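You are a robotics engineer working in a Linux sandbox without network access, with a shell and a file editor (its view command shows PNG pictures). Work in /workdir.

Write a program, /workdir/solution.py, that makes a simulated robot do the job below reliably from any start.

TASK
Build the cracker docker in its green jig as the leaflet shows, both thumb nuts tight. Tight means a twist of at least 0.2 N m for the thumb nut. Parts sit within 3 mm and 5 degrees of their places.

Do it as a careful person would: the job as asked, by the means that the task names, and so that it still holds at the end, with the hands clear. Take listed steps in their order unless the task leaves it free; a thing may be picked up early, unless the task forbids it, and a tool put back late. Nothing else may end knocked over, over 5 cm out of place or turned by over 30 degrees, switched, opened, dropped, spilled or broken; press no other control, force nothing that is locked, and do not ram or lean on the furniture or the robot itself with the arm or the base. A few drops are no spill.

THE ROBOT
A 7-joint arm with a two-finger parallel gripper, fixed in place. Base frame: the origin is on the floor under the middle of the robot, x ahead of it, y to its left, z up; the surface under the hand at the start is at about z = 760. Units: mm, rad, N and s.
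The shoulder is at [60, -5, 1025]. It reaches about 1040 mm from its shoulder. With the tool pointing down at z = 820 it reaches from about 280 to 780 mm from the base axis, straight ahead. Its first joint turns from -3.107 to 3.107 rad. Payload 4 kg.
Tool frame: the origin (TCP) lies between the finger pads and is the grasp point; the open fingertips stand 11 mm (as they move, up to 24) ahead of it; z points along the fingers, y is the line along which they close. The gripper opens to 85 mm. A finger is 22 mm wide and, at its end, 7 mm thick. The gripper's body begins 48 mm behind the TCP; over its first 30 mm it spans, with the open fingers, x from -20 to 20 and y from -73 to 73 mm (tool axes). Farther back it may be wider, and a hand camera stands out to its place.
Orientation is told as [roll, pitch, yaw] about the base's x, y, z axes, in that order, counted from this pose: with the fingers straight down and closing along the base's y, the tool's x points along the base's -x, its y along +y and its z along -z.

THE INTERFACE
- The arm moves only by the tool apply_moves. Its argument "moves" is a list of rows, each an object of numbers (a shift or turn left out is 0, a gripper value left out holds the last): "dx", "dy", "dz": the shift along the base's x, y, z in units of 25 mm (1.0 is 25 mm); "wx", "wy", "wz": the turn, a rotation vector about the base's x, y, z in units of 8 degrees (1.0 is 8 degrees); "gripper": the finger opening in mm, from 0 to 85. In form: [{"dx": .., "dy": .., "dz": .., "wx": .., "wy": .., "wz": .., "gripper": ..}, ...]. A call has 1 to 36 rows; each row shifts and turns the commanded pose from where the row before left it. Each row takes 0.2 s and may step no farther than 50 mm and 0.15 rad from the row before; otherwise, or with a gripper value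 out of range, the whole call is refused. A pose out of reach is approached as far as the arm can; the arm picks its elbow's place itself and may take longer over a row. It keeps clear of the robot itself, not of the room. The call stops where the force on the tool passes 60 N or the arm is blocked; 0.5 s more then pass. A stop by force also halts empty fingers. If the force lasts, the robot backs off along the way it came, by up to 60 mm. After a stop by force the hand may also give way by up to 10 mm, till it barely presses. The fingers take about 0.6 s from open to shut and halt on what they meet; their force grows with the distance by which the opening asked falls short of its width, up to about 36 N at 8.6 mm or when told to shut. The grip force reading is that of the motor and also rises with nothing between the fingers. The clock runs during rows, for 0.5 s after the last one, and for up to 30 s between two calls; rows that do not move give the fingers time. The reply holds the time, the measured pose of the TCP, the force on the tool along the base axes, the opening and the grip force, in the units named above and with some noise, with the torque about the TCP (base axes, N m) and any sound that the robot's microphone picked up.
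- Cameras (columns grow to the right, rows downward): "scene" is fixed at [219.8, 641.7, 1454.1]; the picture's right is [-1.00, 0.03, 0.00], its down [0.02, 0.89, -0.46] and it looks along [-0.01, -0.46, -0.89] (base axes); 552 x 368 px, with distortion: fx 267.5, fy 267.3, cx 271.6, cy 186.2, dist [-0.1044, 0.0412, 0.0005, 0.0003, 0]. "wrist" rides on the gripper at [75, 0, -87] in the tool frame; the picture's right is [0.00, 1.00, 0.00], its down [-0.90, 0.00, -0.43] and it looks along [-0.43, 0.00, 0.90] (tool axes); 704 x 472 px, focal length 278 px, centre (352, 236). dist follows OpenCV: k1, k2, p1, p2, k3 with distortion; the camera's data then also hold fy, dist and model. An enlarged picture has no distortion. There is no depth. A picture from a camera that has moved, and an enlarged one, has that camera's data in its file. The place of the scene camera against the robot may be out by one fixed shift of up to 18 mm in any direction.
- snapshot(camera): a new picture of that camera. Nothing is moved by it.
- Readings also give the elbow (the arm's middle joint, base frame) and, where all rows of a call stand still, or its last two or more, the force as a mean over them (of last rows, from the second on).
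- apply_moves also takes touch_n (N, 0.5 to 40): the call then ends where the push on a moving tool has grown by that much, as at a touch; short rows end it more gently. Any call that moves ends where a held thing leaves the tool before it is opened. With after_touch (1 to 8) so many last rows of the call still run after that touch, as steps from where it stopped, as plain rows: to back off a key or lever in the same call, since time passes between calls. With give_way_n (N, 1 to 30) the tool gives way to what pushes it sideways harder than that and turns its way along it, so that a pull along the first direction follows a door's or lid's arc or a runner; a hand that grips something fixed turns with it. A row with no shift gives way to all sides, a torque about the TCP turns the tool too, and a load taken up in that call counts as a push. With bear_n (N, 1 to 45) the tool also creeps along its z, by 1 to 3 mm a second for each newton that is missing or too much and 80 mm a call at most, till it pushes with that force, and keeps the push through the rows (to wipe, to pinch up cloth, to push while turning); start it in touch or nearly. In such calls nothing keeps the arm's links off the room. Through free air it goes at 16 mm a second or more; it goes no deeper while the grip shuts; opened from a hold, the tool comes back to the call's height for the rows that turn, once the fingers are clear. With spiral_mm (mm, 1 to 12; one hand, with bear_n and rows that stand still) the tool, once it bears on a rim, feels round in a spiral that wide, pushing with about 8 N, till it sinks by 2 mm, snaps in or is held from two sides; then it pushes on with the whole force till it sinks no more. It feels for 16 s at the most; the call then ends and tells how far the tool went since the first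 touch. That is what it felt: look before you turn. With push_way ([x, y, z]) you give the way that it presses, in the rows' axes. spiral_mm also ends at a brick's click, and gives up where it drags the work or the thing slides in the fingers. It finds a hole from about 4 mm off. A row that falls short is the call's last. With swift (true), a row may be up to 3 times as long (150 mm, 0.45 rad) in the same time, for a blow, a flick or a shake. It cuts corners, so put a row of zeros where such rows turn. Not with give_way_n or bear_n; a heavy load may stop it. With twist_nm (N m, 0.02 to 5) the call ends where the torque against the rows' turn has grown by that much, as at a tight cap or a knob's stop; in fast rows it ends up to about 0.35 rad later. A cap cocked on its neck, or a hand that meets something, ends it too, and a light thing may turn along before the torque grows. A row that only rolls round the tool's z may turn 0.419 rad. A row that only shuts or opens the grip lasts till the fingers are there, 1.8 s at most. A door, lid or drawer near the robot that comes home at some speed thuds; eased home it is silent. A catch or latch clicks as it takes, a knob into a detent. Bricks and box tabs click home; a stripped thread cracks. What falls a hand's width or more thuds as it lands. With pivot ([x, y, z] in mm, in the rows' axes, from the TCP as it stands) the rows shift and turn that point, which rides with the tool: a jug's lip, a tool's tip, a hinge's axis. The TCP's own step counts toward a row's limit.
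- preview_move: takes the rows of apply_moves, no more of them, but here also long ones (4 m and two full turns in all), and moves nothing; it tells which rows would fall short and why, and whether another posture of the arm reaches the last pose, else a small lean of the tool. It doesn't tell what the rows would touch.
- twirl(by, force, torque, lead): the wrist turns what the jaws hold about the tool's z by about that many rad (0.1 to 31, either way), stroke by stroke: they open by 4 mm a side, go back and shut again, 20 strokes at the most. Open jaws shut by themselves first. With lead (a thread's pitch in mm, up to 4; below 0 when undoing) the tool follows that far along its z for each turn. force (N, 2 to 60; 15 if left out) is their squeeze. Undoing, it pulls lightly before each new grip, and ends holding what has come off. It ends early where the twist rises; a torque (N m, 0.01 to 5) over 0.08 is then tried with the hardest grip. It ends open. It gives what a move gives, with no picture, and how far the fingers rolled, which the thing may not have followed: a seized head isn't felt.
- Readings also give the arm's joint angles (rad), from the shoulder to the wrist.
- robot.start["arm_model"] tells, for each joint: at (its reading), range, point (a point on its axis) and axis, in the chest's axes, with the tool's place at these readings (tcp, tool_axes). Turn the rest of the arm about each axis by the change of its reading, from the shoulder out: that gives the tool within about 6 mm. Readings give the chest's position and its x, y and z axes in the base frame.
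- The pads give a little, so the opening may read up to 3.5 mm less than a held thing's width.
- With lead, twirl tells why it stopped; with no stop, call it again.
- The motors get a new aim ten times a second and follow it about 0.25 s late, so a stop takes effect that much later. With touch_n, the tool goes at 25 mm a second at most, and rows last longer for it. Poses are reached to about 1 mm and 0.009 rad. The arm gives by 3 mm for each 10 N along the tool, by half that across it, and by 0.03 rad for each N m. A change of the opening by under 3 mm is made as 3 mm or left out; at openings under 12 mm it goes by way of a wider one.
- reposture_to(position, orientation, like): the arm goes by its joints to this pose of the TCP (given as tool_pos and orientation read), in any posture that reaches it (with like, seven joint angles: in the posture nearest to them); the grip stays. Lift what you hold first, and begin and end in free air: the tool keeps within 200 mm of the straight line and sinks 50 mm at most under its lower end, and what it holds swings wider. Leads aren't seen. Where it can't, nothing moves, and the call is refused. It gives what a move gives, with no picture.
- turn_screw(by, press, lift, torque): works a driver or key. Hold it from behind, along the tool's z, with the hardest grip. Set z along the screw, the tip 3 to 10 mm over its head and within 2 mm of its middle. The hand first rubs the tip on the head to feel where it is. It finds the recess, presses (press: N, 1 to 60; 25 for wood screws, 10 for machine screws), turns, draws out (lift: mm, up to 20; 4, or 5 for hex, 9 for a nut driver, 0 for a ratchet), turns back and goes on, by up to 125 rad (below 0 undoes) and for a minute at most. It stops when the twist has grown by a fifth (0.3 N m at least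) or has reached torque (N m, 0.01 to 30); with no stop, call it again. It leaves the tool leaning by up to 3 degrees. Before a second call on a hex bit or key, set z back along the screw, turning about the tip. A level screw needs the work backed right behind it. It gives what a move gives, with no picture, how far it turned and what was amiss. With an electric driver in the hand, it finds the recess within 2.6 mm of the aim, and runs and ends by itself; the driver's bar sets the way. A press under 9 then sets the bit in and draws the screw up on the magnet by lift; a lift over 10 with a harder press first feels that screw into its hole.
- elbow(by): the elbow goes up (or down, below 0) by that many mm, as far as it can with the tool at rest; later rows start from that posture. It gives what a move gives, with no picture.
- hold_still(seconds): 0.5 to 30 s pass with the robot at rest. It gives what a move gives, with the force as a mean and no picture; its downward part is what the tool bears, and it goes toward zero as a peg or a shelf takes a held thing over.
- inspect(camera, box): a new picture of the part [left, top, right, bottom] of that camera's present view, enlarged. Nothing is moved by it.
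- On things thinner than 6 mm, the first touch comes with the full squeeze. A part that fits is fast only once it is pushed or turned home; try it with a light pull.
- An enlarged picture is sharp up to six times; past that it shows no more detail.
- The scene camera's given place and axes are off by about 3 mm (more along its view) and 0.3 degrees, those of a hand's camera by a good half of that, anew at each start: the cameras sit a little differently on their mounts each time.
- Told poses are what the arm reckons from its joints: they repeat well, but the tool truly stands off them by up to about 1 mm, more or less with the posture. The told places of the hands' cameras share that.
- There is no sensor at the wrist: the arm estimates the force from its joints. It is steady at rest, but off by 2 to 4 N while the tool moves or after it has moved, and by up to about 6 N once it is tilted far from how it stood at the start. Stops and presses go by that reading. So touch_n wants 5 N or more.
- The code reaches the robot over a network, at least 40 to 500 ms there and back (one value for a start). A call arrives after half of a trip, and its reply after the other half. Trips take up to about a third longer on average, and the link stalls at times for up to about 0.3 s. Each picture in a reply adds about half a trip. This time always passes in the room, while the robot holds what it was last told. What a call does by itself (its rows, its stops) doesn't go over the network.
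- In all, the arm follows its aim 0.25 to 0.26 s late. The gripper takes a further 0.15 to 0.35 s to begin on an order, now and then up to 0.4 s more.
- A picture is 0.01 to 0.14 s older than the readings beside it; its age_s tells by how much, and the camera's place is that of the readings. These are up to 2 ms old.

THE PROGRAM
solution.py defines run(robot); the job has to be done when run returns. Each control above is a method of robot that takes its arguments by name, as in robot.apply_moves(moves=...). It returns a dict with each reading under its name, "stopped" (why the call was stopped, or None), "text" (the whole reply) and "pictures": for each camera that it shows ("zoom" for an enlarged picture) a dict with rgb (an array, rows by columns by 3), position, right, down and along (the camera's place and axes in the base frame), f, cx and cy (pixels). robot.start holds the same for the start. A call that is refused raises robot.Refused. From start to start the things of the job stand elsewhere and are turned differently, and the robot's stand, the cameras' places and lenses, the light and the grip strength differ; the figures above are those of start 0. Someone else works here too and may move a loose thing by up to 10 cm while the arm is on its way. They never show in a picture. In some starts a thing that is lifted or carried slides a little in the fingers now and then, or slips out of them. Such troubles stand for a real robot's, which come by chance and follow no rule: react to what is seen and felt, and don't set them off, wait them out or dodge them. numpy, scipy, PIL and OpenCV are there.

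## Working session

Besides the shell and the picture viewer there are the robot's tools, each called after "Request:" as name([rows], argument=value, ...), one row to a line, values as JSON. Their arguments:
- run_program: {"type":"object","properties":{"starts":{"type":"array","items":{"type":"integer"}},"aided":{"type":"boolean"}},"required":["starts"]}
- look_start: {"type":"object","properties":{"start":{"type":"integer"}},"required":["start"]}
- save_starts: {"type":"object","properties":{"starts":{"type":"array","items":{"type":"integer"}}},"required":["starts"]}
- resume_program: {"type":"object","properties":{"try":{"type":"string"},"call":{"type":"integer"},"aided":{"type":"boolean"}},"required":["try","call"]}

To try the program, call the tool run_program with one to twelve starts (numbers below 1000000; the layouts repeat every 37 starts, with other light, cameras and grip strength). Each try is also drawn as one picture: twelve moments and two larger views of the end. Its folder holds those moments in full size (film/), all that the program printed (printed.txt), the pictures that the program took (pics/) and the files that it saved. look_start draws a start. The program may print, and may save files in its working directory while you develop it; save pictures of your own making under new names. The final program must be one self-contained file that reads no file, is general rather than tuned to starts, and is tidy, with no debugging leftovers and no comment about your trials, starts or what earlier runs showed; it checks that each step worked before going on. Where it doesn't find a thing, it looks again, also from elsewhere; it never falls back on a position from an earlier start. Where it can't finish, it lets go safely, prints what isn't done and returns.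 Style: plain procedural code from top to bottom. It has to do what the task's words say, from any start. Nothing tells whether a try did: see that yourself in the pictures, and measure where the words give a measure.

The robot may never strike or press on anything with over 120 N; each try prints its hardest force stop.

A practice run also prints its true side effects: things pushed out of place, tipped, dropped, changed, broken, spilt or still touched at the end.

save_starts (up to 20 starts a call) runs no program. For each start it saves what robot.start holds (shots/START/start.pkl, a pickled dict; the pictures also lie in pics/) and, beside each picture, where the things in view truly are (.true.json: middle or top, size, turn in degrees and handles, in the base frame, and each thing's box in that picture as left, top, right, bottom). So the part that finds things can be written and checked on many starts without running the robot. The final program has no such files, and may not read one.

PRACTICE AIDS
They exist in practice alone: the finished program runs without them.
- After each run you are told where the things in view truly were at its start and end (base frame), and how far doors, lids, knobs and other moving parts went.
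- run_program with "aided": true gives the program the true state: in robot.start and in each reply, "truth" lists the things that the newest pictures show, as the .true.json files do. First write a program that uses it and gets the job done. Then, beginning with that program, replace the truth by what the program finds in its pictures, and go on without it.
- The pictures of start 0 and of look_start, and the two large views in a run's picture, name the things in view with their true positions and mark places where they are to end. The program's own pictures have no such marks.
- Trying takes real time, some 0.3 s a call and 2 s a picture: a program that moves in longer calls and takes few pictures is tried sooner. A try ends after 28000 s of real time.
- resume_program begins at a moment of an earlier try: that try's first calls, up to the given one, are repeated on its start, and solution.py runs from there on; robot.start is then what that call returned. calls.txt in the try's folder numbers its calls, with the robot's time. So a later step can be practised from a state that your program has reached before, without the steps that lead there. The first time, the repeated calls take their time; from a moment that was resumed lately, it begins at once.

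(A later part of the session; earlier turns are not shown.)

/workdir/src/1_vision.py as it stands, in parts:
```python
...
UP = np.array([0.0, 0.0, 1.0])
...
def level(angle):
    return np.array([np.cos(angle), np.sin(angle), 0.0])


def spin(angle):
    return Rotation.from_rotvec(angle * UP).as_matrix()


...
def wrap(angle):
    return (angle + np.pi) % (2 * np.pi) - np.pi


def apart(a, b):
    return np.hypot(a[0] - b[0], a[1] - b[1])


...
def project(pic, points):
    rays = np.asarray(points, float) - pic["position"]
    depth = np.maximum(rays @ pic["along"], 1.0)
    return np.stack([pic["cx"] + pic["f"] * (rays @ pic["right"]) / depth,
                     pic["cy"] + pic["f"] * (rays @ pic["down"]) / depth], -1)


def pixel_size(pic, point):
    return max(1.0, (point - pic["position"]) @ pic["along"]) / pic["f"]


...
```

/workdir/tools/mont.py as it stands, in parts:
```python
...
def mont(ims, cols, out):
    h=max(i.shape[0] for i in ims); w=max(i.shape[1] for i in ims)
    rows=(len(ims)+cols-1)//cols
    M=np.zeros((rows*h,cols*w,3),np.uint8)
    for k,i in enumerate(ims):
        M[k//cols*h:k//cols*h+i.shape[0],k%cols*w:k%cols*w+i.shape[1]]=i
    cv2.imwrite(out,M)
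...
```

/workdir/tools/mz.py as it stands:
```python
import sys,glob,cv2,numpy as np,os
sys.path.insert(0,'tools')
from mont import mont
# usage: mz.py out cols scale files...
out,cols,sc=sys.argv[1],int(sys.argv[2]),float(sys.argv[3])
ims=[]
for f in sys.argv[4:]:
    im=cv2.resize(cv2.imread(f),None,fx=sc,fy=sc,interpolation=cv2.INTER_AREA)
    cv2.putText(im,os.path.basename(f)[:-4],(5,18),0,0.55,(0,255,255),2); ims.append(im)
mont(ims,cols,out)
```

View /workdir/view/a.png

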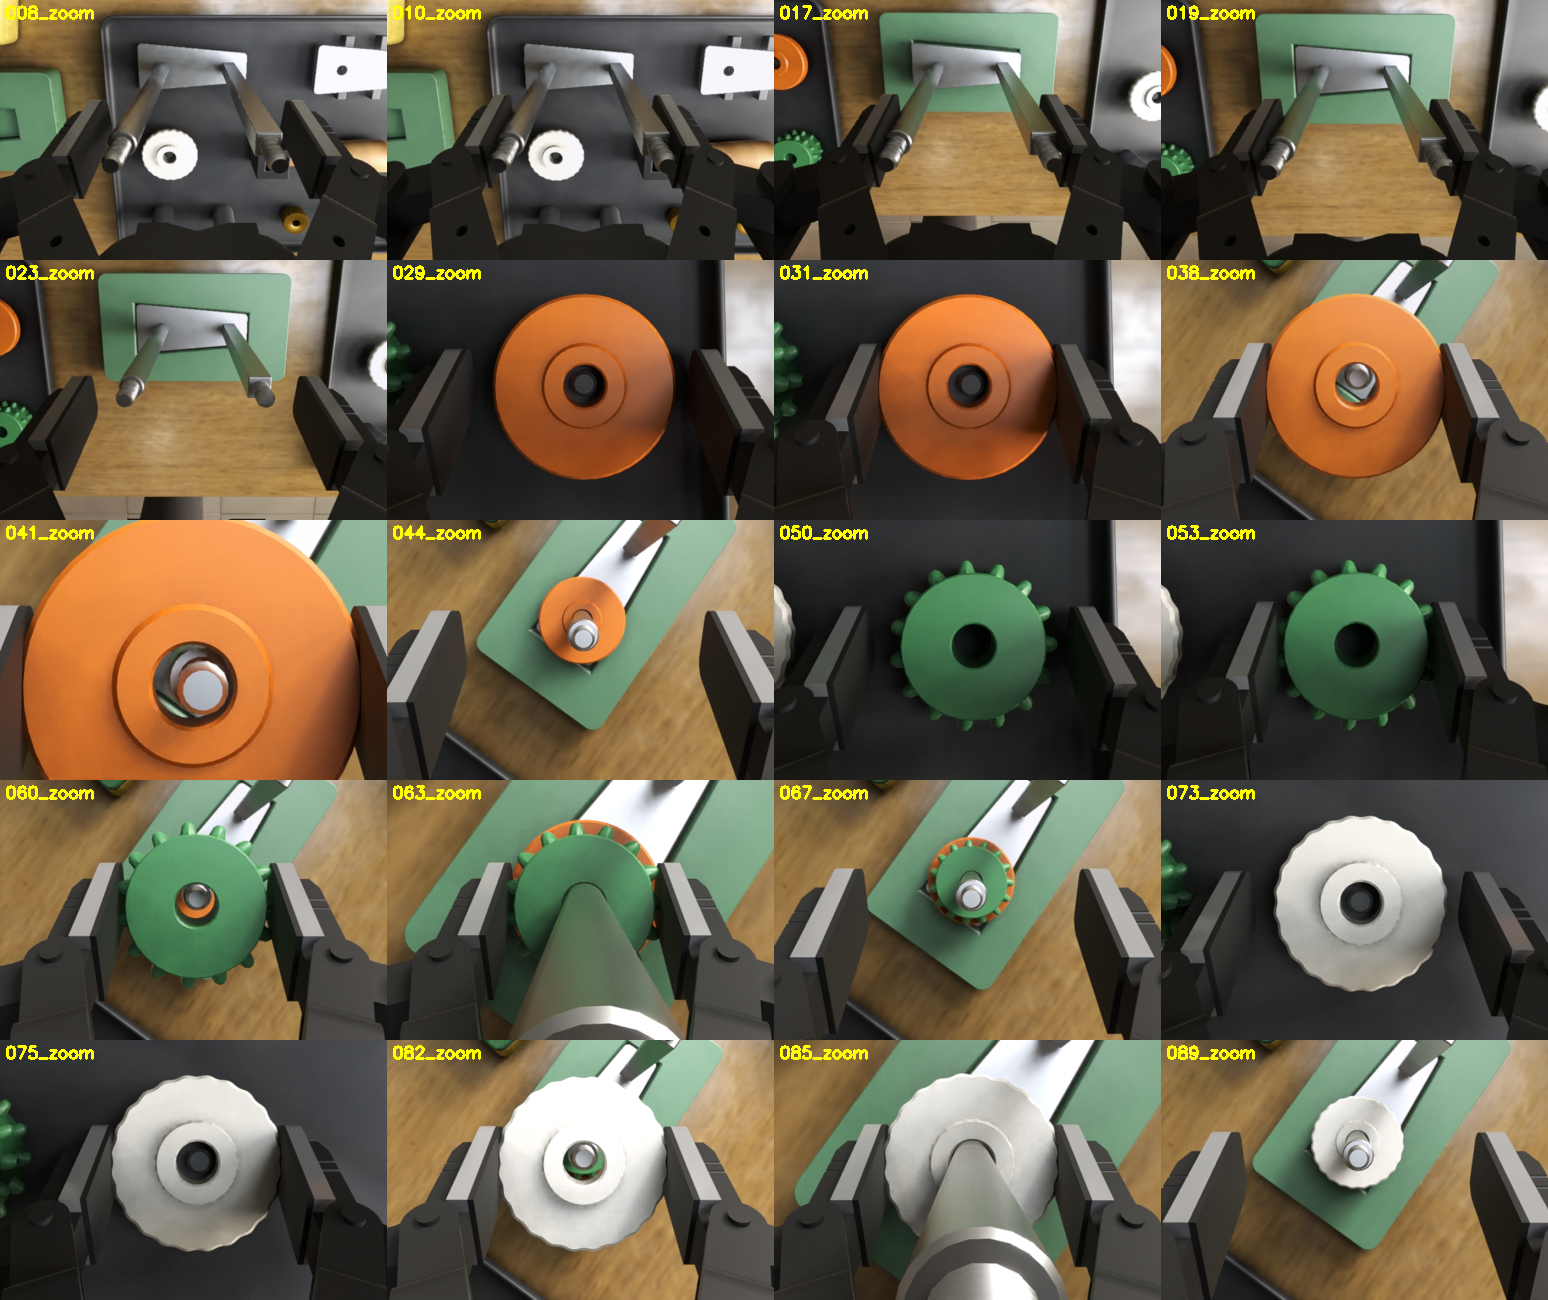

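View /workdir/view/b.png

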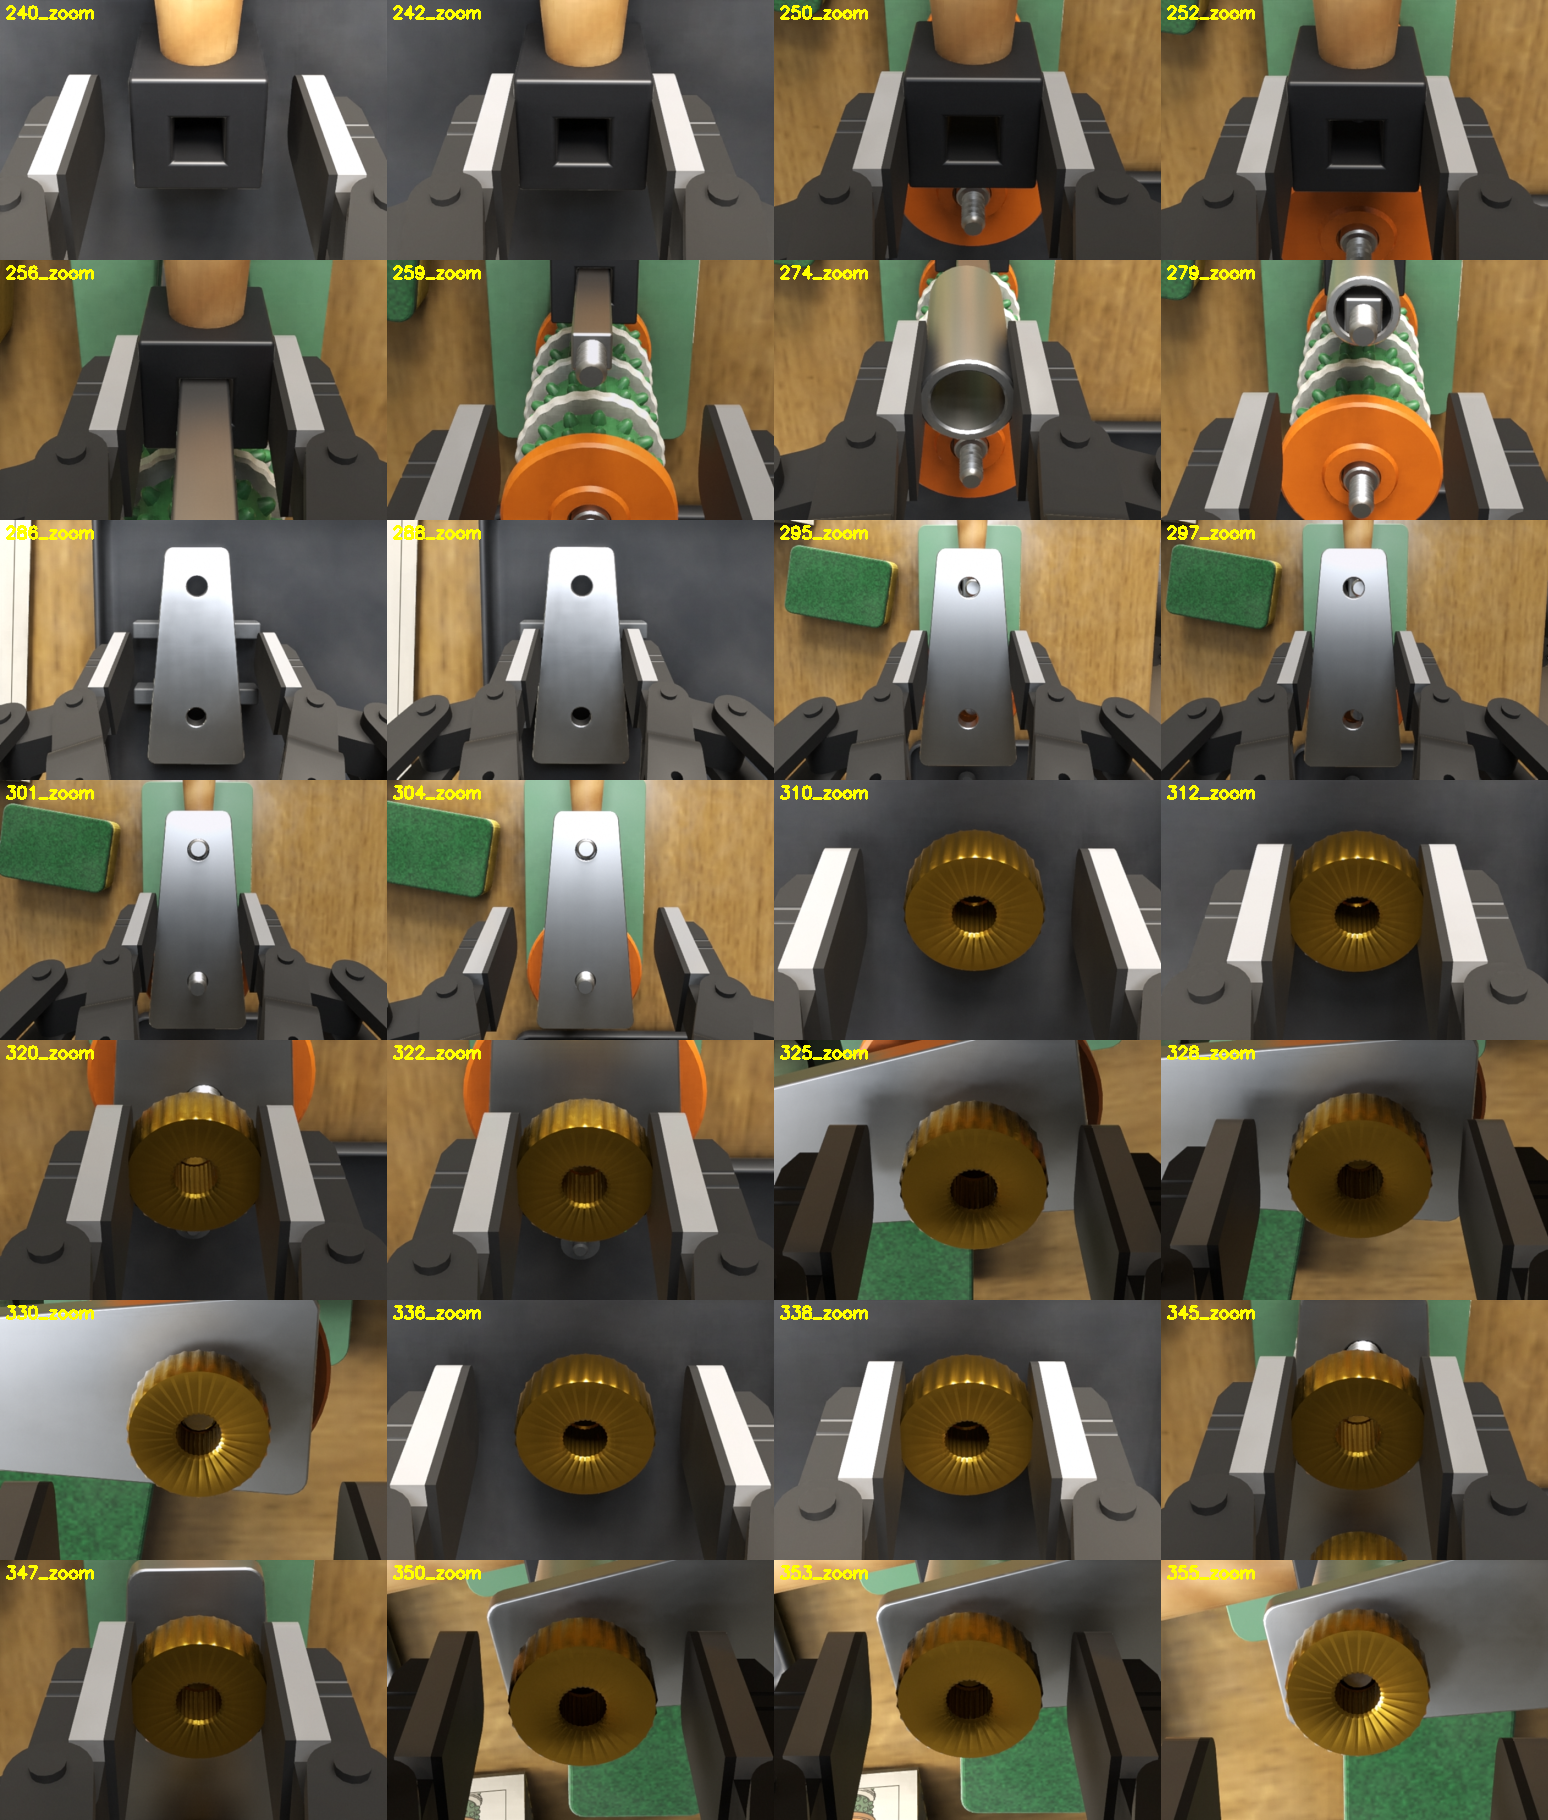

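```bash
cd /workdir && cat tools/ortho.py tools/mont.py; cat runs/010_start0/pics/044_zoom.json; ls runs/010_start0/pics | head -20; grep -n "" runs/010_start0/calls.txt | head -12; ls -la --time-style=full-iso runs/ | head -20
```

```text
import json,cv2,numpy as np,sys
sys.path.insert(0,'/workdir/tools')
from mont import mont
def loadpic(f):
    j=json.load(open(f[:-3]+'json')); j={k:(np.array(v,float) if isinstance(v,list) else v) for k,v in j.items()}
    j['rgb']=cv2.imread(f)[:,:,::-1].copy(); return j
def proj(pic,P):
    d=np.asarray(P,float)-pic['position']; z=d@pic['along']
    return np.stack([pic['cx']+pic['f']*(d@pic['right'])/z,pic['cy']+pic['f']*(d@pic['down'])/z],-1)
def back(pic,uv,z):
    uv=np.asarray(uv,float)
    d=pic['along']+((uv[...,:1]-pic['cx'])*pic['right']+(uv[...,1:]-pic['cy'])*pic['down'])/pic['f']
    return pic['position']+d*((z-pic['position'][2])/d[...,2:])
def ortho(pic,C,yaw,hw,hh,res,grid=0):
    a=np.arange(-hw,hw,1/res); b=np.arange(hh,-hh,-1/res); A,B=np.meshgrid(a,b)
    u=np.array([np.cos(yaw),np.sin(yaw),0]); v=np.array([-u[1],u[0],0])
    uv=proj(pic,np.array(C)+A[...,None]*u+B[...,None]*v).astype(np.float32)
    im=cv2.remap(pic['rgb'],uv[...,0]-.5,uv[...,1]-.5,cv2.INTER_LINEAR)[:,:,::-1].copy()
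    if grid:
        o=im.copy()
        for x in range(-int(hw//grid)*grid,int(hw)+1,grid):
            X=int((x+hw)*res); cv2.line(o,(X,0),(X,im.shape[0]),(0,0,255) if x%(2*grid)==0 else (255,128,0),1)
            if x%(2*grid)==0: cv2.putText(im,str(x),(X+2,im.shape[0]-4),0,.4,(0,255,255),1);cv2.putText(o,str(x),(X+2,im.shape[0]-4),0,.4,(0,255,255),1)
        for y in range(-int(hh//grid)*grid,int(hh)+1,grid):
            Y=int((hh-y)*res); cv2.line(o,(0,Y),(im.shape[1],Y),(0,0,255) if y%(2*grid)==0 else (255,128,0),1)
        im=cv2.addWeighted(im,.65,o,.35,0)
    return im
def edges(pic,C,d,r0,r1,thr=6):
    s=np.arange(r0,r1,.02); P=np.array(C)+s[:,None]*np.array(d)
    uv=proj(pic,P).astype(np.float32)-.5
    g=cv2.remap(pic['rgb'].astype(np.float32),uv[None,:,0],uv[None,:,1],cv2.INTER_CUBIC)[0]
    from scipy.ndimage import gaussian_filter1d as gf
    from scipy.signal import find_peaks
    gr=gf(g,5,axis=0,order=1)*50; m=np.linalg.norm(gr,axis=1)/1.7
    k,_=find_peaks(m,height=thr*5,prominence=thr*3)
    return ' '.join('%.2f(%+d)'%(s[i],m[i]*np.sign(gr[i].sum())) for i in k)
import pickle, numpy as np, cv2, sys
def mont(ims, cols, out):
    h=max(i.shape[0] for i in ims); w=max(i.shape[1] for i in ims)
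    rows=(len(ims)+cols-1)//cols
    M=np.zeros((rows*h,cols*w,3),np.uint8)
    for k,i in enumerate(ims):
        M[k//cols*h:k//cols*h+i.shape[0],k%cols*w:k%cols*w+i.shape[1]]=i
    cv2.imwrite(out,M)
if __name__=='__main__':
    for cam in ('scene','wrist'):
        for b in range(0,37,12):
            ims=[]
            for s in range(b,min(37,b+12)):
                d=pickle.load(open(f'shots/{s}/start.pkl','rb'))
                im=d['pictures'][cam]['rgb'][:,:,::-1].copy()
                cv2.putText(im,str(s),(5,20),0,0.7,(0,255,255),2)
                ims.append(im)
            mont(ims,3,f'view/m_{cam}_{b}.png')
{"position": [460.7, 400.5, 1083.0], "right": [-0.1705, -0.9854, 0.0046], "down": [-0.9821, 0.1697, -0.0817], "along": [0.0797, -0.0185, -0.9966], "f": 831.9, "cx": 354.1, "cy": 74.5, "age_s": 0.017}000_scene.json
000_scene.png
000_wrist.json
000_wrist.png
008_zoom.json
008_zoom.png
010_zoom.json
010_zoom.png
017_zoom.json
017_zoom.png
019_zoom.json
019_zoom.png
023_zoom.json
023_zoom.png
029_zoom.json
029_zoom.png
031_zoom.json
031_zoom.png
038_zoom.json
038_zoom.png
1:1 4.6 s apply_moves
2:2 5.3 s apply_moves
3:3 7.7 s apply_moves
4:4 9.4 s apply_moves
5:5 12.0 s apply_moves
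6:6 12.1 s inspect
7:7 13.8 s apply_moves
8:8 13.8 s inspect
9:9 15.1 s apply_moves
10:10 15.9 s apply_moves
11:11 16.7 s apply_moves
12:12 18.6 s apply_moves
total 52
drwxr-xr-x 13 agent agent 4096 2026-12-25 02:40:26.234230930 +0000 .
drwxr-xr-x  9 agent agent 4096 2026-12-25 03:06:49.650297716 +0000 ..
drwxr-xr-x  3 agent agent 4096 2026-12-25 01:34:17.906063553 +0000 002_start1
drwxr-xr-x  4 agent agent 4096 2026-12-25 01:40:17.014078699 +0000 004_start0
drwxr-xr-x  4 agent agent 4096 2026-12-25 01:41:21.114081403 +0000 005_start0
drwxr-xr-x  4 agent agent 4096 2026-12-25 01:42:34.114084482 +0000 006_start0
drwxr-xr-x  4 agent agent 4096 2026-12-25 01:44:56.750090498 +0000 007_start0
drwxr-xr-x  4 agent agent 4096 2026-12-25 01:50:16.346103978 +0000 008_start0
drwxr-xr-x  4 agent agent 4096 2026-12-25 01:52:46.306110303 +0000 009_start0
drwxr-xr-x  4 agent agent 4096 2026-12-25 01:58:36.390125069 +0000 010_start0
drwxr-xr-x  4 agent agent 4096 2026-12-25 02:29:58.406204449 +0000 011_start0
drwxr-xr-x  4 agent agent 4096 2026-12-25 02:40:02.974229949 +0000 012_start0
drwxr-xr-x  4 agent agent 4096 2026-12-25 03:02:17.854286252 +0000 013_start0
```

```bash
cd /workdir && python - <<'E'
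import cv2,sys,numpy as np,glob
sys.path.insert(0,'tools')
from mont import mont
def f(n):
    return cv2.imread(glob.glob(f'runs/01[01]_start0/pics/{n}_zoom.png')[0])
ims=[]
for n,x,y in (('044',355,205),('023',232,250),('023',478,245),('259',372,175),('250',362,385),('041',372,305),('301',360,125),('301',358,362)):
    im=f(n)[y-60:y+60,x-60:x+60]; ims.append(cv2.resize(im,None,fx=3,fy=3,interpolation=cv2.INTER_CUBIC))
mont(ims,4,'view/a.png')
E
```

```text
(no output)
```

View /workdir/view/a.png

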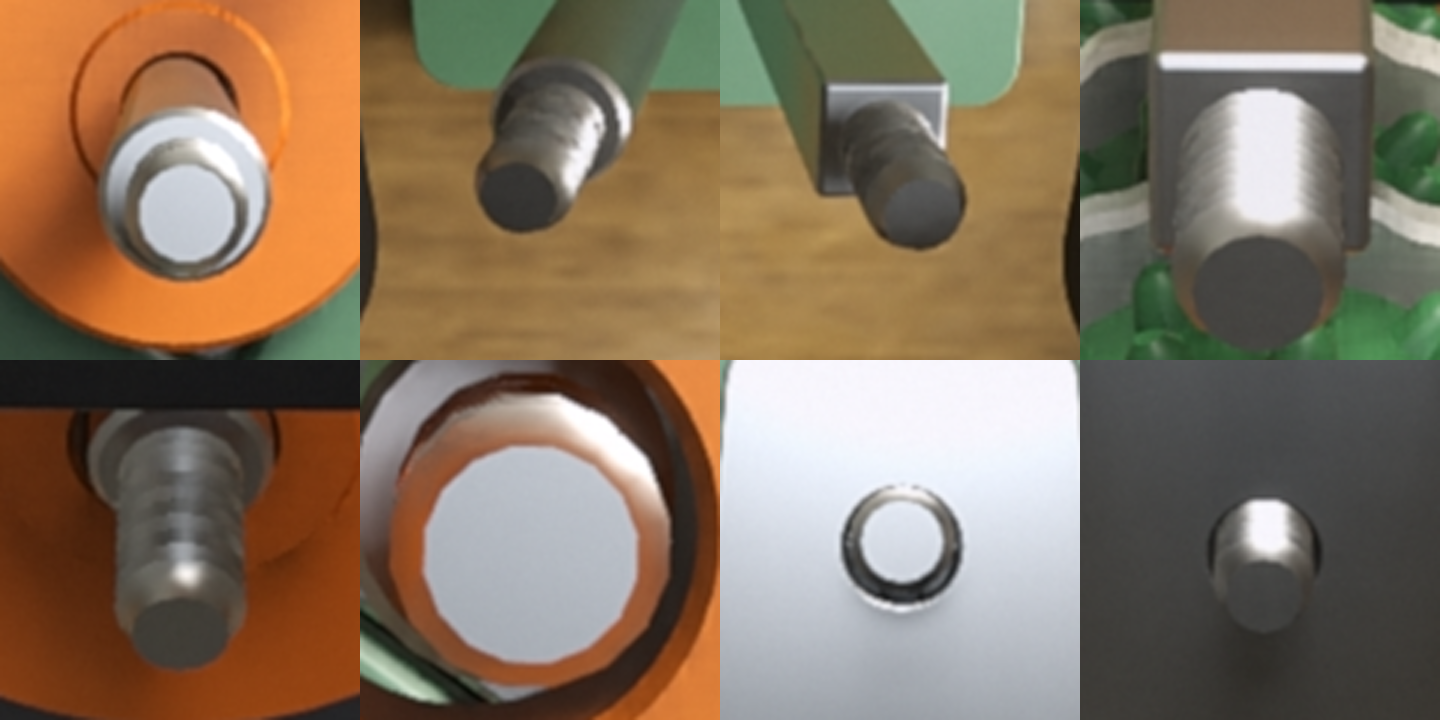

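```bash
cd /workdir && cat > src/2_arm.py <<'E'


# ---------------------------------------------------------------- the arm
# work is a dict that holds the robot, its last readings and all that is known of the table.

SHOULDER = np.array([60.0, 0.0, 1025.0])
UPPER_ARM, FOREARM, WRIST = 421.0, 314.0, 309.5
FINGERS_DOWN = np.diag([-1.0, 1.0, -1.0])


def hand(heading, lean=0.0):
    """Tool axes with the camera's side toward heading and the fingertips leaning that way."""
    return Rotation.from_euler("ZY", [heading, -lean]).as_matrix() @ np.diag([1.0, -1.0, -1.0])


def heading_of(axes):
    return np.arctan2(axes[0, 1], -axes[1, 1])


def bearing(point):
    return np.arctan2(point[1] - SHOULDER[1], point[0] - SHOULDER[0])


def wrist_of(position, axes):
    return position - WRIST * axes[:, 2]


def wrist_roll(position, axes):
    return wrap(heading_of(axes) - bearing(wrist_of(position, axes)))


def strain(position, axes):
    """How near a pose comes to the arm's limits: 0 is easy, from 1 on it is hardly reached."""
    wrist = wrist_of(position, axes)
    reach = np.linalg.norm(wrist - SHOULDER)
    dip = np.arcsin((wrist[2] - SHOULDER[2]) / reach) - np.arccos(
        np.clip((FOREARM ** 2 + reach ** 2 - UPPER_ARM ** 2) / (2 * FOREARM * reach), -1, 1))
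    bend = np.arccos((np.cos(dip) * level(bearing(wrist)) + np.sin(dip) * UP) @ axes[:, 2])
    excess = [(reach - 690) / 38, (320 - reach) / 55, (bend - 1.8) / 0.25, (0.4 - bend) / 1.2,
              (abs(wrist_roll(position, axes)) - 2.6) / 0.8]
    return float(np.sum(np.maximum(excess, 0) ** 2))


def within_reach(position, axes):
    """The position, drawn toward the robot as far as the arm needs."""
    wrist = wrist_of(position, axes)
    room = np.sqrt(715.0 ** 2 - (wrist[2] - SHOULDER[2]) ** 2)
    return position - max(0.0, apart(wrist, SHOULDER) - room) * level(bearing(wrist))


def note(work, reply):
    work["reply"] = reply
    work["position"] = np.array(reply["tool_pos"], float)
    work["axes"] = Rotation.from_euler("xyz", reply["orientation"]).as_matrix() @ FINGERS_DOWN
    return reply


def rows_to(work, position, axes, turn, pace, eased):
    """Rows along a straight line to a pose, with the heading changing by turn."""
    shift = position - work["position"]
    tilt = Rotation.from_matrix(work["axes"].T @ spin(-turn) @ axes).as_rotvec()
    length = max(np.linalg.norm(shift) / pace, (abs(turn) + np.linalg.norm(tilt)) / 0.14)
    speeds = np.ones(int(length) + 1)
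    if eased:
        speeds = np.r_[0.3, 0.7, speeds[1:], 0.6, 0.3, 0.1]
    rows, before = [], work["axes"]
    for share, done in zip(speeds / speeds.sum(), np.cumsum(speeds) / speeds.sum()):
        after = spin(done * turn) @ work["axes"] @ Rotation.from_rotvec(done * tilt).as_matrix()
        step = np.r_[share * shift / 25, Rotation.from_matrix(after @ before.T).as_rotvec(degrees=True) / 8]
        rows.append(dict(zip(("dx", "dy", "dz", "wx", "wy", "wz"), map(float, step))))
        before = after
    return rows


def move(work, position, axes=None, turn=None, pace=40.0, **options):
    """Goes straight to a pose. Tells whether it got there."""
    axes = work["axes"] if axes is None else axes
    turn = wrap(heading_of(axes) - heading_of(work["axes"])) if turn is None else turn
    rows = rows_to(work, position, axes, turn, pace, "touch_n" not in options) + [{"dz": 0.0}]
    for first in range(0, len(rows), 36):
        if note(work, work["robot"].apply_moves(moves=rows[first:first + 36], **options))["stopped"]:
            return False
    return bool(np.linalg.norm(work["position"] - position) < 5
                and Rotation.from_matrix(work["axes"].T @ axes).magnitude() < 0.05)


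def feel(work, position, axes=None):
    """Goes slowly to a pose and stops at a touch. Tells whether it got there."""
    return move(work, position, axes, pace=5.0, touch_n=8)


def set_fingers(work, opening):
    return note(work, work["robot"].apply_moves(moves=[{"gripper": float(opening)}, {"dz": 0.0}, {"dz": 0.0}]))


def turn_toward(work, position, axes):
    """The change of heading that leads to a pose and keeps the last joint inside its range."""
    joint = work["reply"]["joint angles"][6]
    roll = joint + wrap(wrist_roll(work["position"], work["axes"]) - joint)
    swing = wrap(bearing(wrist_of(position, axes)) - bearing(wrist_of(work["position"], work["axes"])))
    return wrist_roll(position, axes) - roll + swing


def camera_now(work):
    right, down, along = (work["axes"] @ work["lens axes"]).T
    return dict(work["robot"].start["pictures"]["wrist"], right=right, down=down, along=along,
                position=work["position"] + work["axes"] @ (work["lens"] + work["lens error"]))


def photo(work, point=None, half=0.0):
    """A wrist picture; with point, an enlarged one that shows half mm to each side of it."""
    if point is None:
        pic = work["robot"].snapshot(camera="wrist")["pictures"]["wrist"]
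    else:
        camera = camera_now(work)
        size = np.array(camera["rgb"].shape[1::-1], float)
        box = size * np.clip(half / pixel_size(camera, point) / size[1], 1 / 12, 0.5)
        middle = np.clip(project(camera, point), box, size - box)
        reply = work["robot"].inspect(camera="wrist", box=[float(v) for v in np.r_[middle - box, middle + box]])
        pic = reply["pictures"]["zoom"]
    pic = dict(pic, **{key: np.array(pic[key], float) for key in ("position", "right", "down", "along")})
    work["axes"] = Rotation.from_matrix(lens_axes(pic) @ work["lens axes"].T).as_matrix()
    work["position"] = pic["position"] - work["axes"] @ work["lens"]
    return dict(pic, position=pic["position"] + work["axes"] @ work["lens error"])


def lens_axes(pic):
    return np.array([pic["right"], pic["down"], pic["along"]], float).T


def begin(robot):
    work = {"robot": robot, "things": [], "lens error": np.zeros(3)}
    note(work, robot.start)
    pic = robot.start["pictures"]["wrist"]
    work["lens"] = work["axes"].T @ (pic["position"] - work["position"])
    work["lens axes"] = work["axes"].T @ lens_axes(pic)
    return work
E
cat > /tmp/t1.py <<'E'

def run(robot):
    work=begin(robot)
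    for k,az in enumerate(np.radians([75,40,5])):
        p=SHOULDER+510*level(az); p[2]=1050; ax=hand(az,np.radians(25))
        ok=move(work,p,ax,turn_toward(work,p,ax))
        pic=photo(work)
        print(ok,work['reply']['t'],np.round(work['position']-p,1),work['reply']['joint angles'],list(work['reply'].get('pictures',{})))
    az=np.radians(25); p=SHOULDER+500*level(az); p[2]=1000; ax=hand(np.radians(35),np.radians(75))
    move(work,p,ax); photo(work)
    r=robot.inspect(camera='wrist',box=[176,118,528,354])
    if robot.start['tool_pos'][0]>400:
        r=robot.preview_move(moves=[{'dx':2},{'dx':20}]); print({k:v for k,v in r.items() if k!='pictures'})
        r=robot.preview_move(moves=[{'dx':2}]); print({k:v for k,v in r.items() if k!='pictures'})
        print(work['reply']['text'])
E
cat src/1_vision.py src/2_arm.py /tmp/t1.py > solution.py
```

```text
(no output)
```

Request:
run_program(starts=[2,5,9,13], aided=true)

```text
start 2: the program ran to its end; ended at 18 s after 9 calls; force stops 0; side effects: none; picture: runs/015_start2/film.png
truly, at the start (base frame, mm): docker jig middle [455.0, 397.0, 770.0], turned -127.0 degrees; docker frame middle [689.0, 304.0, 839.0], turned -45.0 degrees; guide wheel middle [148.0, 669.0, 778.0], turned -51.0 degrees; pin drum middle [200.0, 605.0, 774.0], turned -51.0 degrees; fluted wheel middle [252.0, 542.0, 778.0], turned -51.0 degrees; pin drum middle [303.0, 478.0, 774.0], turned -51.0 degrees; fluted wheel middle [281.0, 671.0, 778.0], turned -51.0 degrees; pin drum middle [229.0, 735.0, 774.0], turned -51.0 degrees; fluted wheel middle [613.0, 260.0, 778.0], turned -45.0 degrees; pin drum middle [332.0, 607.0, 774.0], turned -51.0 degrees; guide wheel middle [384.0, 544.0, 778.0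], turned -51.0 degrees; spacer sleeve middle [549.0, 210.0, 789.0], turned -45.0 degrees; spacer sleeve middle [595.0, 164.0, 789.0], turned -45.0 degrees; docker handle middle [718.0, 155.0, 779.0], turned -45.0 degrees; cheek plate middle [802.0, 191.0, 776.0], turned -45.0 degrees; thumb nut middle [648.0, 111.0, 771.0], turned -45.0 degrees
truly, at the end (base frame, mm): docker jig middle [455.0, 397.0, 770.0], turned -127.0 degrees; docker frame middle [689.0, 304.0, 839.0], turned -45.0 degrees; guide wheel middle [148.0, 669.0, 778.0], turned -51.0 degrees; pin drum middle [200.0, 605.0, 774.0], turned -51.0 degrees; fluted wheel middle [252.0, 542.0, 778.0], turned -51.0 degrees; pin drum middle [303.0, 478.0, 774.0], turned -51.0 degrees; fluted wheel middle [281.0, 671.0, 778.0], turned -51.0 degrees; pin drum middle [229.0, 735.0, 774.0], turned -51.0 degrees; fluted wheel middle [613.0, 260.0, 778.0], turned -45.0 degrees; pin drum middle [332.0, 607.0, 774.0], turned -51.0 degrees; guide wheel middle [384.0, 544.0, 778.0], turned -51.0 degrees; spacer sleeve middle [549.0, 210.0, 789.0], turned -45.0 degrees; spacer sleeve middle [595.0, 164.0, 789.0], turned -45.0 degrees; docker handle middle [718.0, 155.0, 779.0], turned -45.0 degrees; cheek plate middle [802.0, 191.0, 776.0], turned -45.0 degrees; thumb nut middle [648.0, 111.0, 771.0], turned -45.0 degrees
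True 5.1 [ 0.4 -0.7 -0.5] [1.543, 0.201, 0.291, 1.724, -0.105, 0.794, 0.099] []
True 8.7 [ 0.1 -0.4 -0.3] [1.152, 0.209, 0.562, 1.737, -0.202, 0.794, 0.185] []
True 12.3 [-0.8  0.2  0.3] [0.728, 0.239, 0.805, 1.733, -0.297, 0.827, 0.269] []

start 5: the program ran to its end; ended at 16 s after 11 calls; force stops 0; side effects: none; picture: runs/015_start5/film.png
truly, at the start (base frame, mm): docker jig middle [650.0, 90.0, 770.0], turned -90.0 degrees; docker frame middle [703.0, -145.0, 839.0], turned -89.0 degrees; guide wheel middle [532.0, 526.0, 778.0], turned -89.0 degrees; pin drum middle [533.0, 444.0, 774.0], turned -89.0 degrees; fluted wheel middle [535.0, 362.0, 778.0], turned -89.0 degrees; pin drum middle [536.0, 280.0, 774.0], turned -89.0 degrees; fluted wheel middle [637.0, 445.0, 778.0], turned -89.0 degrees; pin drum middle [636.0, 527.0, 774.0], turned -89.0 degrees; fluted wheel middle [617.0, -125.0, 778.0], turned -89.0 degrees; pin drum middle [639.0, 363.0, 774.0], turned -89.0 degrees; guide wheel middle [640.0, 281.0, 778.0], turned -89.0 degrees; spacer sleeve middle [537.0, -116.0, 789.0], turned -89.0 degrees; spacer sleeve middle [538.0, -181.0, 789.0], turned -89.0 degrees; docker handle middle [620.0, -273.0, 779.0], turned -89.0 degrees; cheek plate middle [705.0, -305.0, 776.0], turned -89.0 degrees; thumb nut middle [539.0, -256.0, 771.0], turned -89.0 degrees
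truly, at the end (base frame, mm): docker jig middle [650.0, 90.0, 770.0], turned -90.0 degrees; docker frame middle [703.0, -145.0, 839.0], turned -89.0 degrees; guide wheel middle [532.0, 526.0, 778.0], turned -89.0 degrees; pin drum middle [533.0, 444.0, 774.0], turned -89.0 degrees; fluted wheel middle [535.0, 362.0, 778.0], turned -89.0 degrees; pin drum middle [536.0, 280.0, 774.0], turned -89.0 degrees; fluted wheel middle [637.0, 445.0, 778.0], turned -89.0 degrees; pin drum middle [636.0, 527.0, 774.0], turned -89.0 degrees; fluted wheel middle [617.0, -125.0, 778.0], turned -89.0 degrees; pin drum middle [639.0, 363.0, 774.0], turned -89.0 degrees; guide wheel middle [640.0, 281.0, 778.0], turned -89.0 degrees; spacer sleeve middle [537.0, -116.0, 789.0], turned -89.0 degrees; spacer sleeve middle [538.0, -181.0, 789.0], turned -89.0 degrees; docker handle middle [620.0, -273.0, 779.0], turned -89.0 degrees; cheek plate middle [705.0, -305.0, 776.0], turned -89.0 degrees; thumb nut middle [539.0, -256.0, 771.0], turned -89.0 degrees
, 526.0, 778.0], 'size': [56.0, 53.0, 10.0], 'yaw': -89.0, 'tilt': 0, 'foot_top_z': [773.0, 783.0]}, {'name': 'pin drum', 'centre': [533.0, 444.0, 774.0], 'size': [49.0, 47.0, 20.0], 'yaw': -89.0, 'tilt': 0, 'foot_top_z': [764.0, 784.0]}, {'name': 'fluted wheel', 'centre': [535.0, 362.0, 778.0], 'size': [54.0, 51.0, 10.0], 'yaw': -89.0, 'tilt': 0, 'foot_top_z': [773.0, 783.0]}, {'name': 'pin drum', 'centre': [536.0, 280.0, 774.0], 'size': [49.0, 47.0, 20.0], 'yaw': -89.0, 'tilt': 0, 'foot_top_z': [764.0, 784.0]}, {'name': 'fluted wheel', 'centre': [637.0, 445.0, 778.0], 'size': [54.0, 51.0, 10.0], 'yaw': -89.0, 'tilt': 0, 'foot_top_z': [773.0, 783.0]}, {'name': 'pin drum', 'centre': [636.0, 527.0, 774.0], 'size': [49.0, 47.0, 20.0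], 'yaw': -89.0, 'tilt': 0, 'foot_top_z': [764.0, 784.0]}, {'name': 'fluted wheel', 'centre': [617.0, -125.0, 778.0], 'size': [54.0, 51.0, 10.0], 'yaw': -89.0, 'tilt': 0, 'foot_top_z': [773.0, 783.0]}, {'name': 'pin drum', 'centre': [639.0, 363.0, 774.0], 'size': [49.0, 47.0, 20.0], 'yaw': -89.0, 'tilt': 0, 'foot_top_z': [764.0, 784.0]}, {'name': 'guide wheel', 'centre': [640.0, 281.0, 778.0], 'size': [56.0, 53.0, 10.0], 'yaw': -89.0, 'tilt': 0, 'foot_top_z': [773.0, 783.0]}, {'name': 'spacer sleeve', 'centre': [537.0, -116.0, 789.0], 'size': [22.0, 21.0, 50.0], 'yaw': -89.0, 'tilt': 0, 'foot_top_z': [764.0, 814.0]}, {'name': 'spacer sleeve', 'centre': [538.0, -181.0, 789.0], 'size': [22.0, 21.0, 50.0], 'yaw': -89.0, 'tilt': 0, 'foot_top_z': [764.0, 814.0]}, {'name': 'docker handle', 'centre': [620.0, -273.0, 779.0], 'size': [134.0, 30.0, 30.0], 'yaw': -89.0, 'tilt': 0, 'foot_top_z': [764.0, 794.0]}, {'name': 'cheek plate', 'centre': [705.0, -305.0, 776.0], 'size': [100.0, 46.0, 6.0], 'yaw': -89.0, 'tilt': 0, 'foot_top_z': [773.0, 779.0]}, {'name': 'thumb nut', 'centre': [539.0, -256.0, 771.0], 'size': [27.0, 26.0, 15.0], 'yaw': -89.0, 'tilt': 0, 'foot_top_z': [764.0, 779.0]}]}
t: 15.5
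tool_pos: [519.9, 190.3, 1006.8]
orientation: [0.004, 1.201, -2.597]
contact_force: [0.1, 1.1, -0.7]
moment: [0.07, -0.22, -0.06]
opening: 85.0
grasp_force: 0.0
joint angles: [-0.67, 0.73, -1.264, 2.529, -0.253, -0.922, 0.82]
elbow: [270.1, -179.0, 1343.1]
out of reach, approached as far as the arm can: row 11 (row 11: joint 4 at its end (1 is at the shoulder); short by 5.0 mm and 0.035 rad)
joints allow a turn about the tool's z of: [5.061, -2.793]
chest position: [-0.1, -0.0, 1024.8]
chest axes: [[1.0, 0.0, 0.0], [0.0, 1.0, 0.0], [0.0, 0.0, 1.0]]

start 9: the program ran to its end; ended at 18 s after 9 calls; force stops 0; side effects: none; picture: runs/015_start9/film.png
truly, at the start (base frame, mm): docker jig middle [502.0, 417.0, 770.0], turned -45.0 degrees; docker frame middle [687.0, 312.0, 839.0], turned -47.0 degrees; guide wheel middle [119.0, 637.0, 778.0], turned -44.0 degrees; pin drum middle [178.0, 581.0, 774.0], turned -44.0 degrees; fluted wheel middle [238.0, 524.0, 778.0], turned -44.0 degrees; pin drum middle [297.0, 468.0, 774.0], turned -44.0 degrees; fluted wheel middle [250.0, 656.0, 778.0], turned -44.0 degrees; pin drum middle [191.0, 713.0, 774.0], turned -44.0 degrees; fluted wheel middle [609.0, 270.0, 778.0], turned -47.0 degrees; pin drum middle [309.0, 600.0, 774.0], turned -44.0 degrees; guide wheel middle [369.0, 543.0, 778.0], turned -44.0 degrees; spacer sleeve middle [544.0, 223.0, 789.0], turned -47.0 degrees; spacer sleeve middle [588.0, 176.0, 789.0], turned -47.0 degrees; docker handle middle [710.0, 162.0, 779.0], turned -47.0 degrees; cheek plate middle [795.0, 195.0, 776.0], turned -47.0 degrees; thumb nut middle [639.0, 121.0, 771.0], turned -47.0 degrees
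truly, at the end (base frame, mm): docker jig middle [502.0, 417.0, 770.0], turned -45.0 degrees; docker frame middle [687.0, 312.0, 839.0], turned -47.0 degrees; pin drum middle [297.0, 468.0, 774.0], turned -44.0 degrees; fluted wheel middle [609.0, 270.0, 778.0], turned -47.0 degrees; guide wheel middle [369.0, 543.0, 778.0], turned -44.0 degrees; spacer sleeve middle [544.0, 223.0, 789.0], turned -47.0 degrees; spacer sleeve middle [588.0, 176.0, 789.0], turned -47.0 degrees; docker handle middle [710.0, 162.0, 779.0], turned -47.0 degrees; cheek plate middle [795.0, 195.0, 776.0], turned -47.0 degrees; thumb nut middle [639.0, 121.0, 771.0], turned -47.0 degrees; thumb nut middle [687.0, 69.0, 771.0], turned -47.0 degrees; docker tray middle [680.0, 199.0, 769.0], turned -47.0 degrees; sponge middle [608.0, 488.0, 776.0]; leaflet middle [895.0, 375.0, 893.0], turned -46.0 degrees
True 5.0 [-0.9  0.8  0.1] [1.477, 0.197, 0.206, 1.723, -0.073, 0.792, 0.066] []
True 8.6 [ 0.3 -0.1  0.2] [1.086, 0.204, 0.48, 1.731, -0.164, 0.798, 0.155] []
True 12.2 [0.2 0.5 0. ] [0.674, 0.227, 0.731, 1.737, -0.258, 0.812, 0.239] []

start 13: the program ran to its end; ended at 21 s after 9 calls; force stops 0; side effects: none; picture: runs/015_start13/film.png
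truly, at the start (base frame, mm): docker jig middle [433.0, 412.0, 770.0], turned 143.0 degrees; docker frame middle [653.0, 340.0, 839.0], turned -45.0 degrees; guide wheel middle [77.0, 713.0, 778.0], turned -44.0 degrees; pin drum middle [136.0, 656.0, 774.0], turned -44.0 degrees; fluted wheel middle [195.0, 599.0, 778.0], turned -44.0 degrees; pin drum middle [254.0, 542.0, 774.0], turned -44.0 degrees; fluted wheel middle [209.0, 731.0, 778.0], turned -44.0 degrees; pin drum middle [150.0, 788.0, 774.0], turned -44.0 degrees; fluted wheel middle [578.0, 295.0, 778.0], turned -45.0 degrees; pin drum middle [268.0, 674.0, 774.0], turned -44.0 degrees; guide wheel middle [327.0, 617.0, 778.0], turned -44.0 degrees; spacer sleeve middle [514.0, 246.0, 789.0], turned -45.0 degrees; spacer sleeve middle [560.0, 200.0, 789.0], turned -45.0 degrees; docker handle middle [682.0, 190.0, 779.0], turned -45.0 degrees; cheek plate middle [766.0, 227.0, 776.0], turned -45.0 degrees; thumb nut middle [613.0, 147.0, 771.0], turned -45.0 degrees
truly, at the end (base frame, mm): docker jig middle [433.0, 412.0, 770.0], turned 143.0 degrees; docker frame middle [653.0, 340.0, 839.0], turned -45.0 degrees; guide wheel middle [77.0, 713.0, 778.0], turned -44.0 degrees; pin drum middle [136.0, 656.0, 774.0], turned -44.0 degrees; fluted wheel middle [195.0, 599.0, 778.0], turned -44.0 degrees; pin drum middle [254.0, 542.0, 774.0], turned -44.0 degrees; fluted wheel middle [209.0, 731.0, 778.0], turned -44.0 degrees; fluted wheel middle [578.0, 295.0, 778.0], turned -45.0 degrees; pin drum middle [268.0, 674.0, 774.0], turned -44.0 degrees; guide wheel middle [327.0, 617.0, 778.0], turned -44.0 degrees; spacer sleeve middle [514.0, 246.0, 789.0], turned -45.0 degrees; spacer sleeve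 middle [560.0, 200.0, 789.0], turned -45.0 degrees; docker handle middle [682.0, 190.0, 779.0], turned -45.0 degrees; cheek plate middle [766.0, 227.0, 776.0], turned -45.0 degrees; thumb nut middle [613.0, 147.0, 771.0], turned -45.0 degrees; thumb nut middle [663.0, 97.0, 771.0], turned -45.0 degrees
True 5.1 [-0.3 -0.1  0.8] [1.384, 0.197, 0.093, 1.717, -0.033, 0.794, 0.024] []
True 9.2 [ 0.3  0.2 -0.4] [1.004, 0.201, 0.379, 1.731, -0.136, 0.789, 0.129] []
True 13.2 [-0.8 -0.2 -0.2] [0.628, 0.215, 0.667, 1.744, -0.23, 0.796, 0.208] []
```

```bash
cd /workdir; cut -c1-600 runs/015_start5/printed.txt | head -8; ls runs/015_start5/pics; python tools/mz.py view/a.png 2 1 runs/015_start*/pics/*zoom.png;  python tools/mz.py view/b.png 3 0.75 $(for s in 2 5 9 13; do ls runs/015_start$s/pics/*wrist.png | sed -n 2,4p; done)
```

```text
True 5.0 [-0.  -0.1  0.2] [0.869, 0.243, -0.543, 1.702, 0.204, 0.805, -0.168] []
True 8.4 [-0.6  0.6 -0. ] [0.464, 0.211, -0.286, 1.717, 0.106, 0.782, -0.094] []
True 11.8 [ 0.4 -0.4  0.2] [0.072, 0.199, -0.016, 1.717, 0.01, 0.785, -0.007] []
{'stopped': None, 'text': 'would fall short: row 2 (row 2: joint 4 at its end (1 is at the shoulder); short by 35.0 mm and 0.0 rad; no clear posture reaches the last pose from here)', 'would fall short': 'row 2 (row 2: joint 4 at its end (1 is at the shoulder); short by 35.0 mm and 0.0 rad; no clear posture reaches the last pose from here)', 'truth': [{'name': 'docker jig', 'centre': [650.0, 90.0, 770.0], 'size': [170.0, 100.0, 20.0], 'yaw': -90.0, 'tilt': 0, 'foot_top_z': [760.0, 780.0]}, {'name': 'docker frame', 'centre': [703.0, -145.0, 839.0], 'size': [100.0, 46.0, 151.0], 'yaw': -89.0, 't
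{'stopped': None, 'text': 'every row is in reach', 'every row is in reach': '', 'truth': [{'name': 'docker jig', 'centre': [650.0, 90.0, 770.0], 'size': [170.0, 100.0, 20.0], 'yaw': -90.0, 'tilt': 0, 'foot_top_z': [760.0, 780.0]}, {'name': 'docker frame', 'centre': [703.0, -145.0, 839.0], 'size': [100.0, 46.0, 151.0], 'yaw': -89.0, 'tilt': 0, 'foot_top_z': [764.0, 915.0]}, {'name': 'guide wheel', 'centre': [532.0, 526.0, 778.0], 'size': [56.0, 53.0, 10.0], 'yaw': -89.0, 'tilt': 0, 'foot_top_z': [773.0, 783.0]}, {'name': 'pin drum', 'centre': [533.0, 444.0, 774.0], 'size': [49.0, 47.0, 20.0], '
t: 15.5
tool_pos: [519.9, 190.3, 1006.8]
orientation: [0.004, 1.201, -2.597]
000_scene.json
000_scene.png
000_wrist.json
000_wrist.png
002_wrist.json
002_wrist.png
005_wrist.json
005_wrist.png
008_wrist.json
008_wrist.png
010_wrist.json
010_wrist.png
011_zoom.json
011_zoom.png
```

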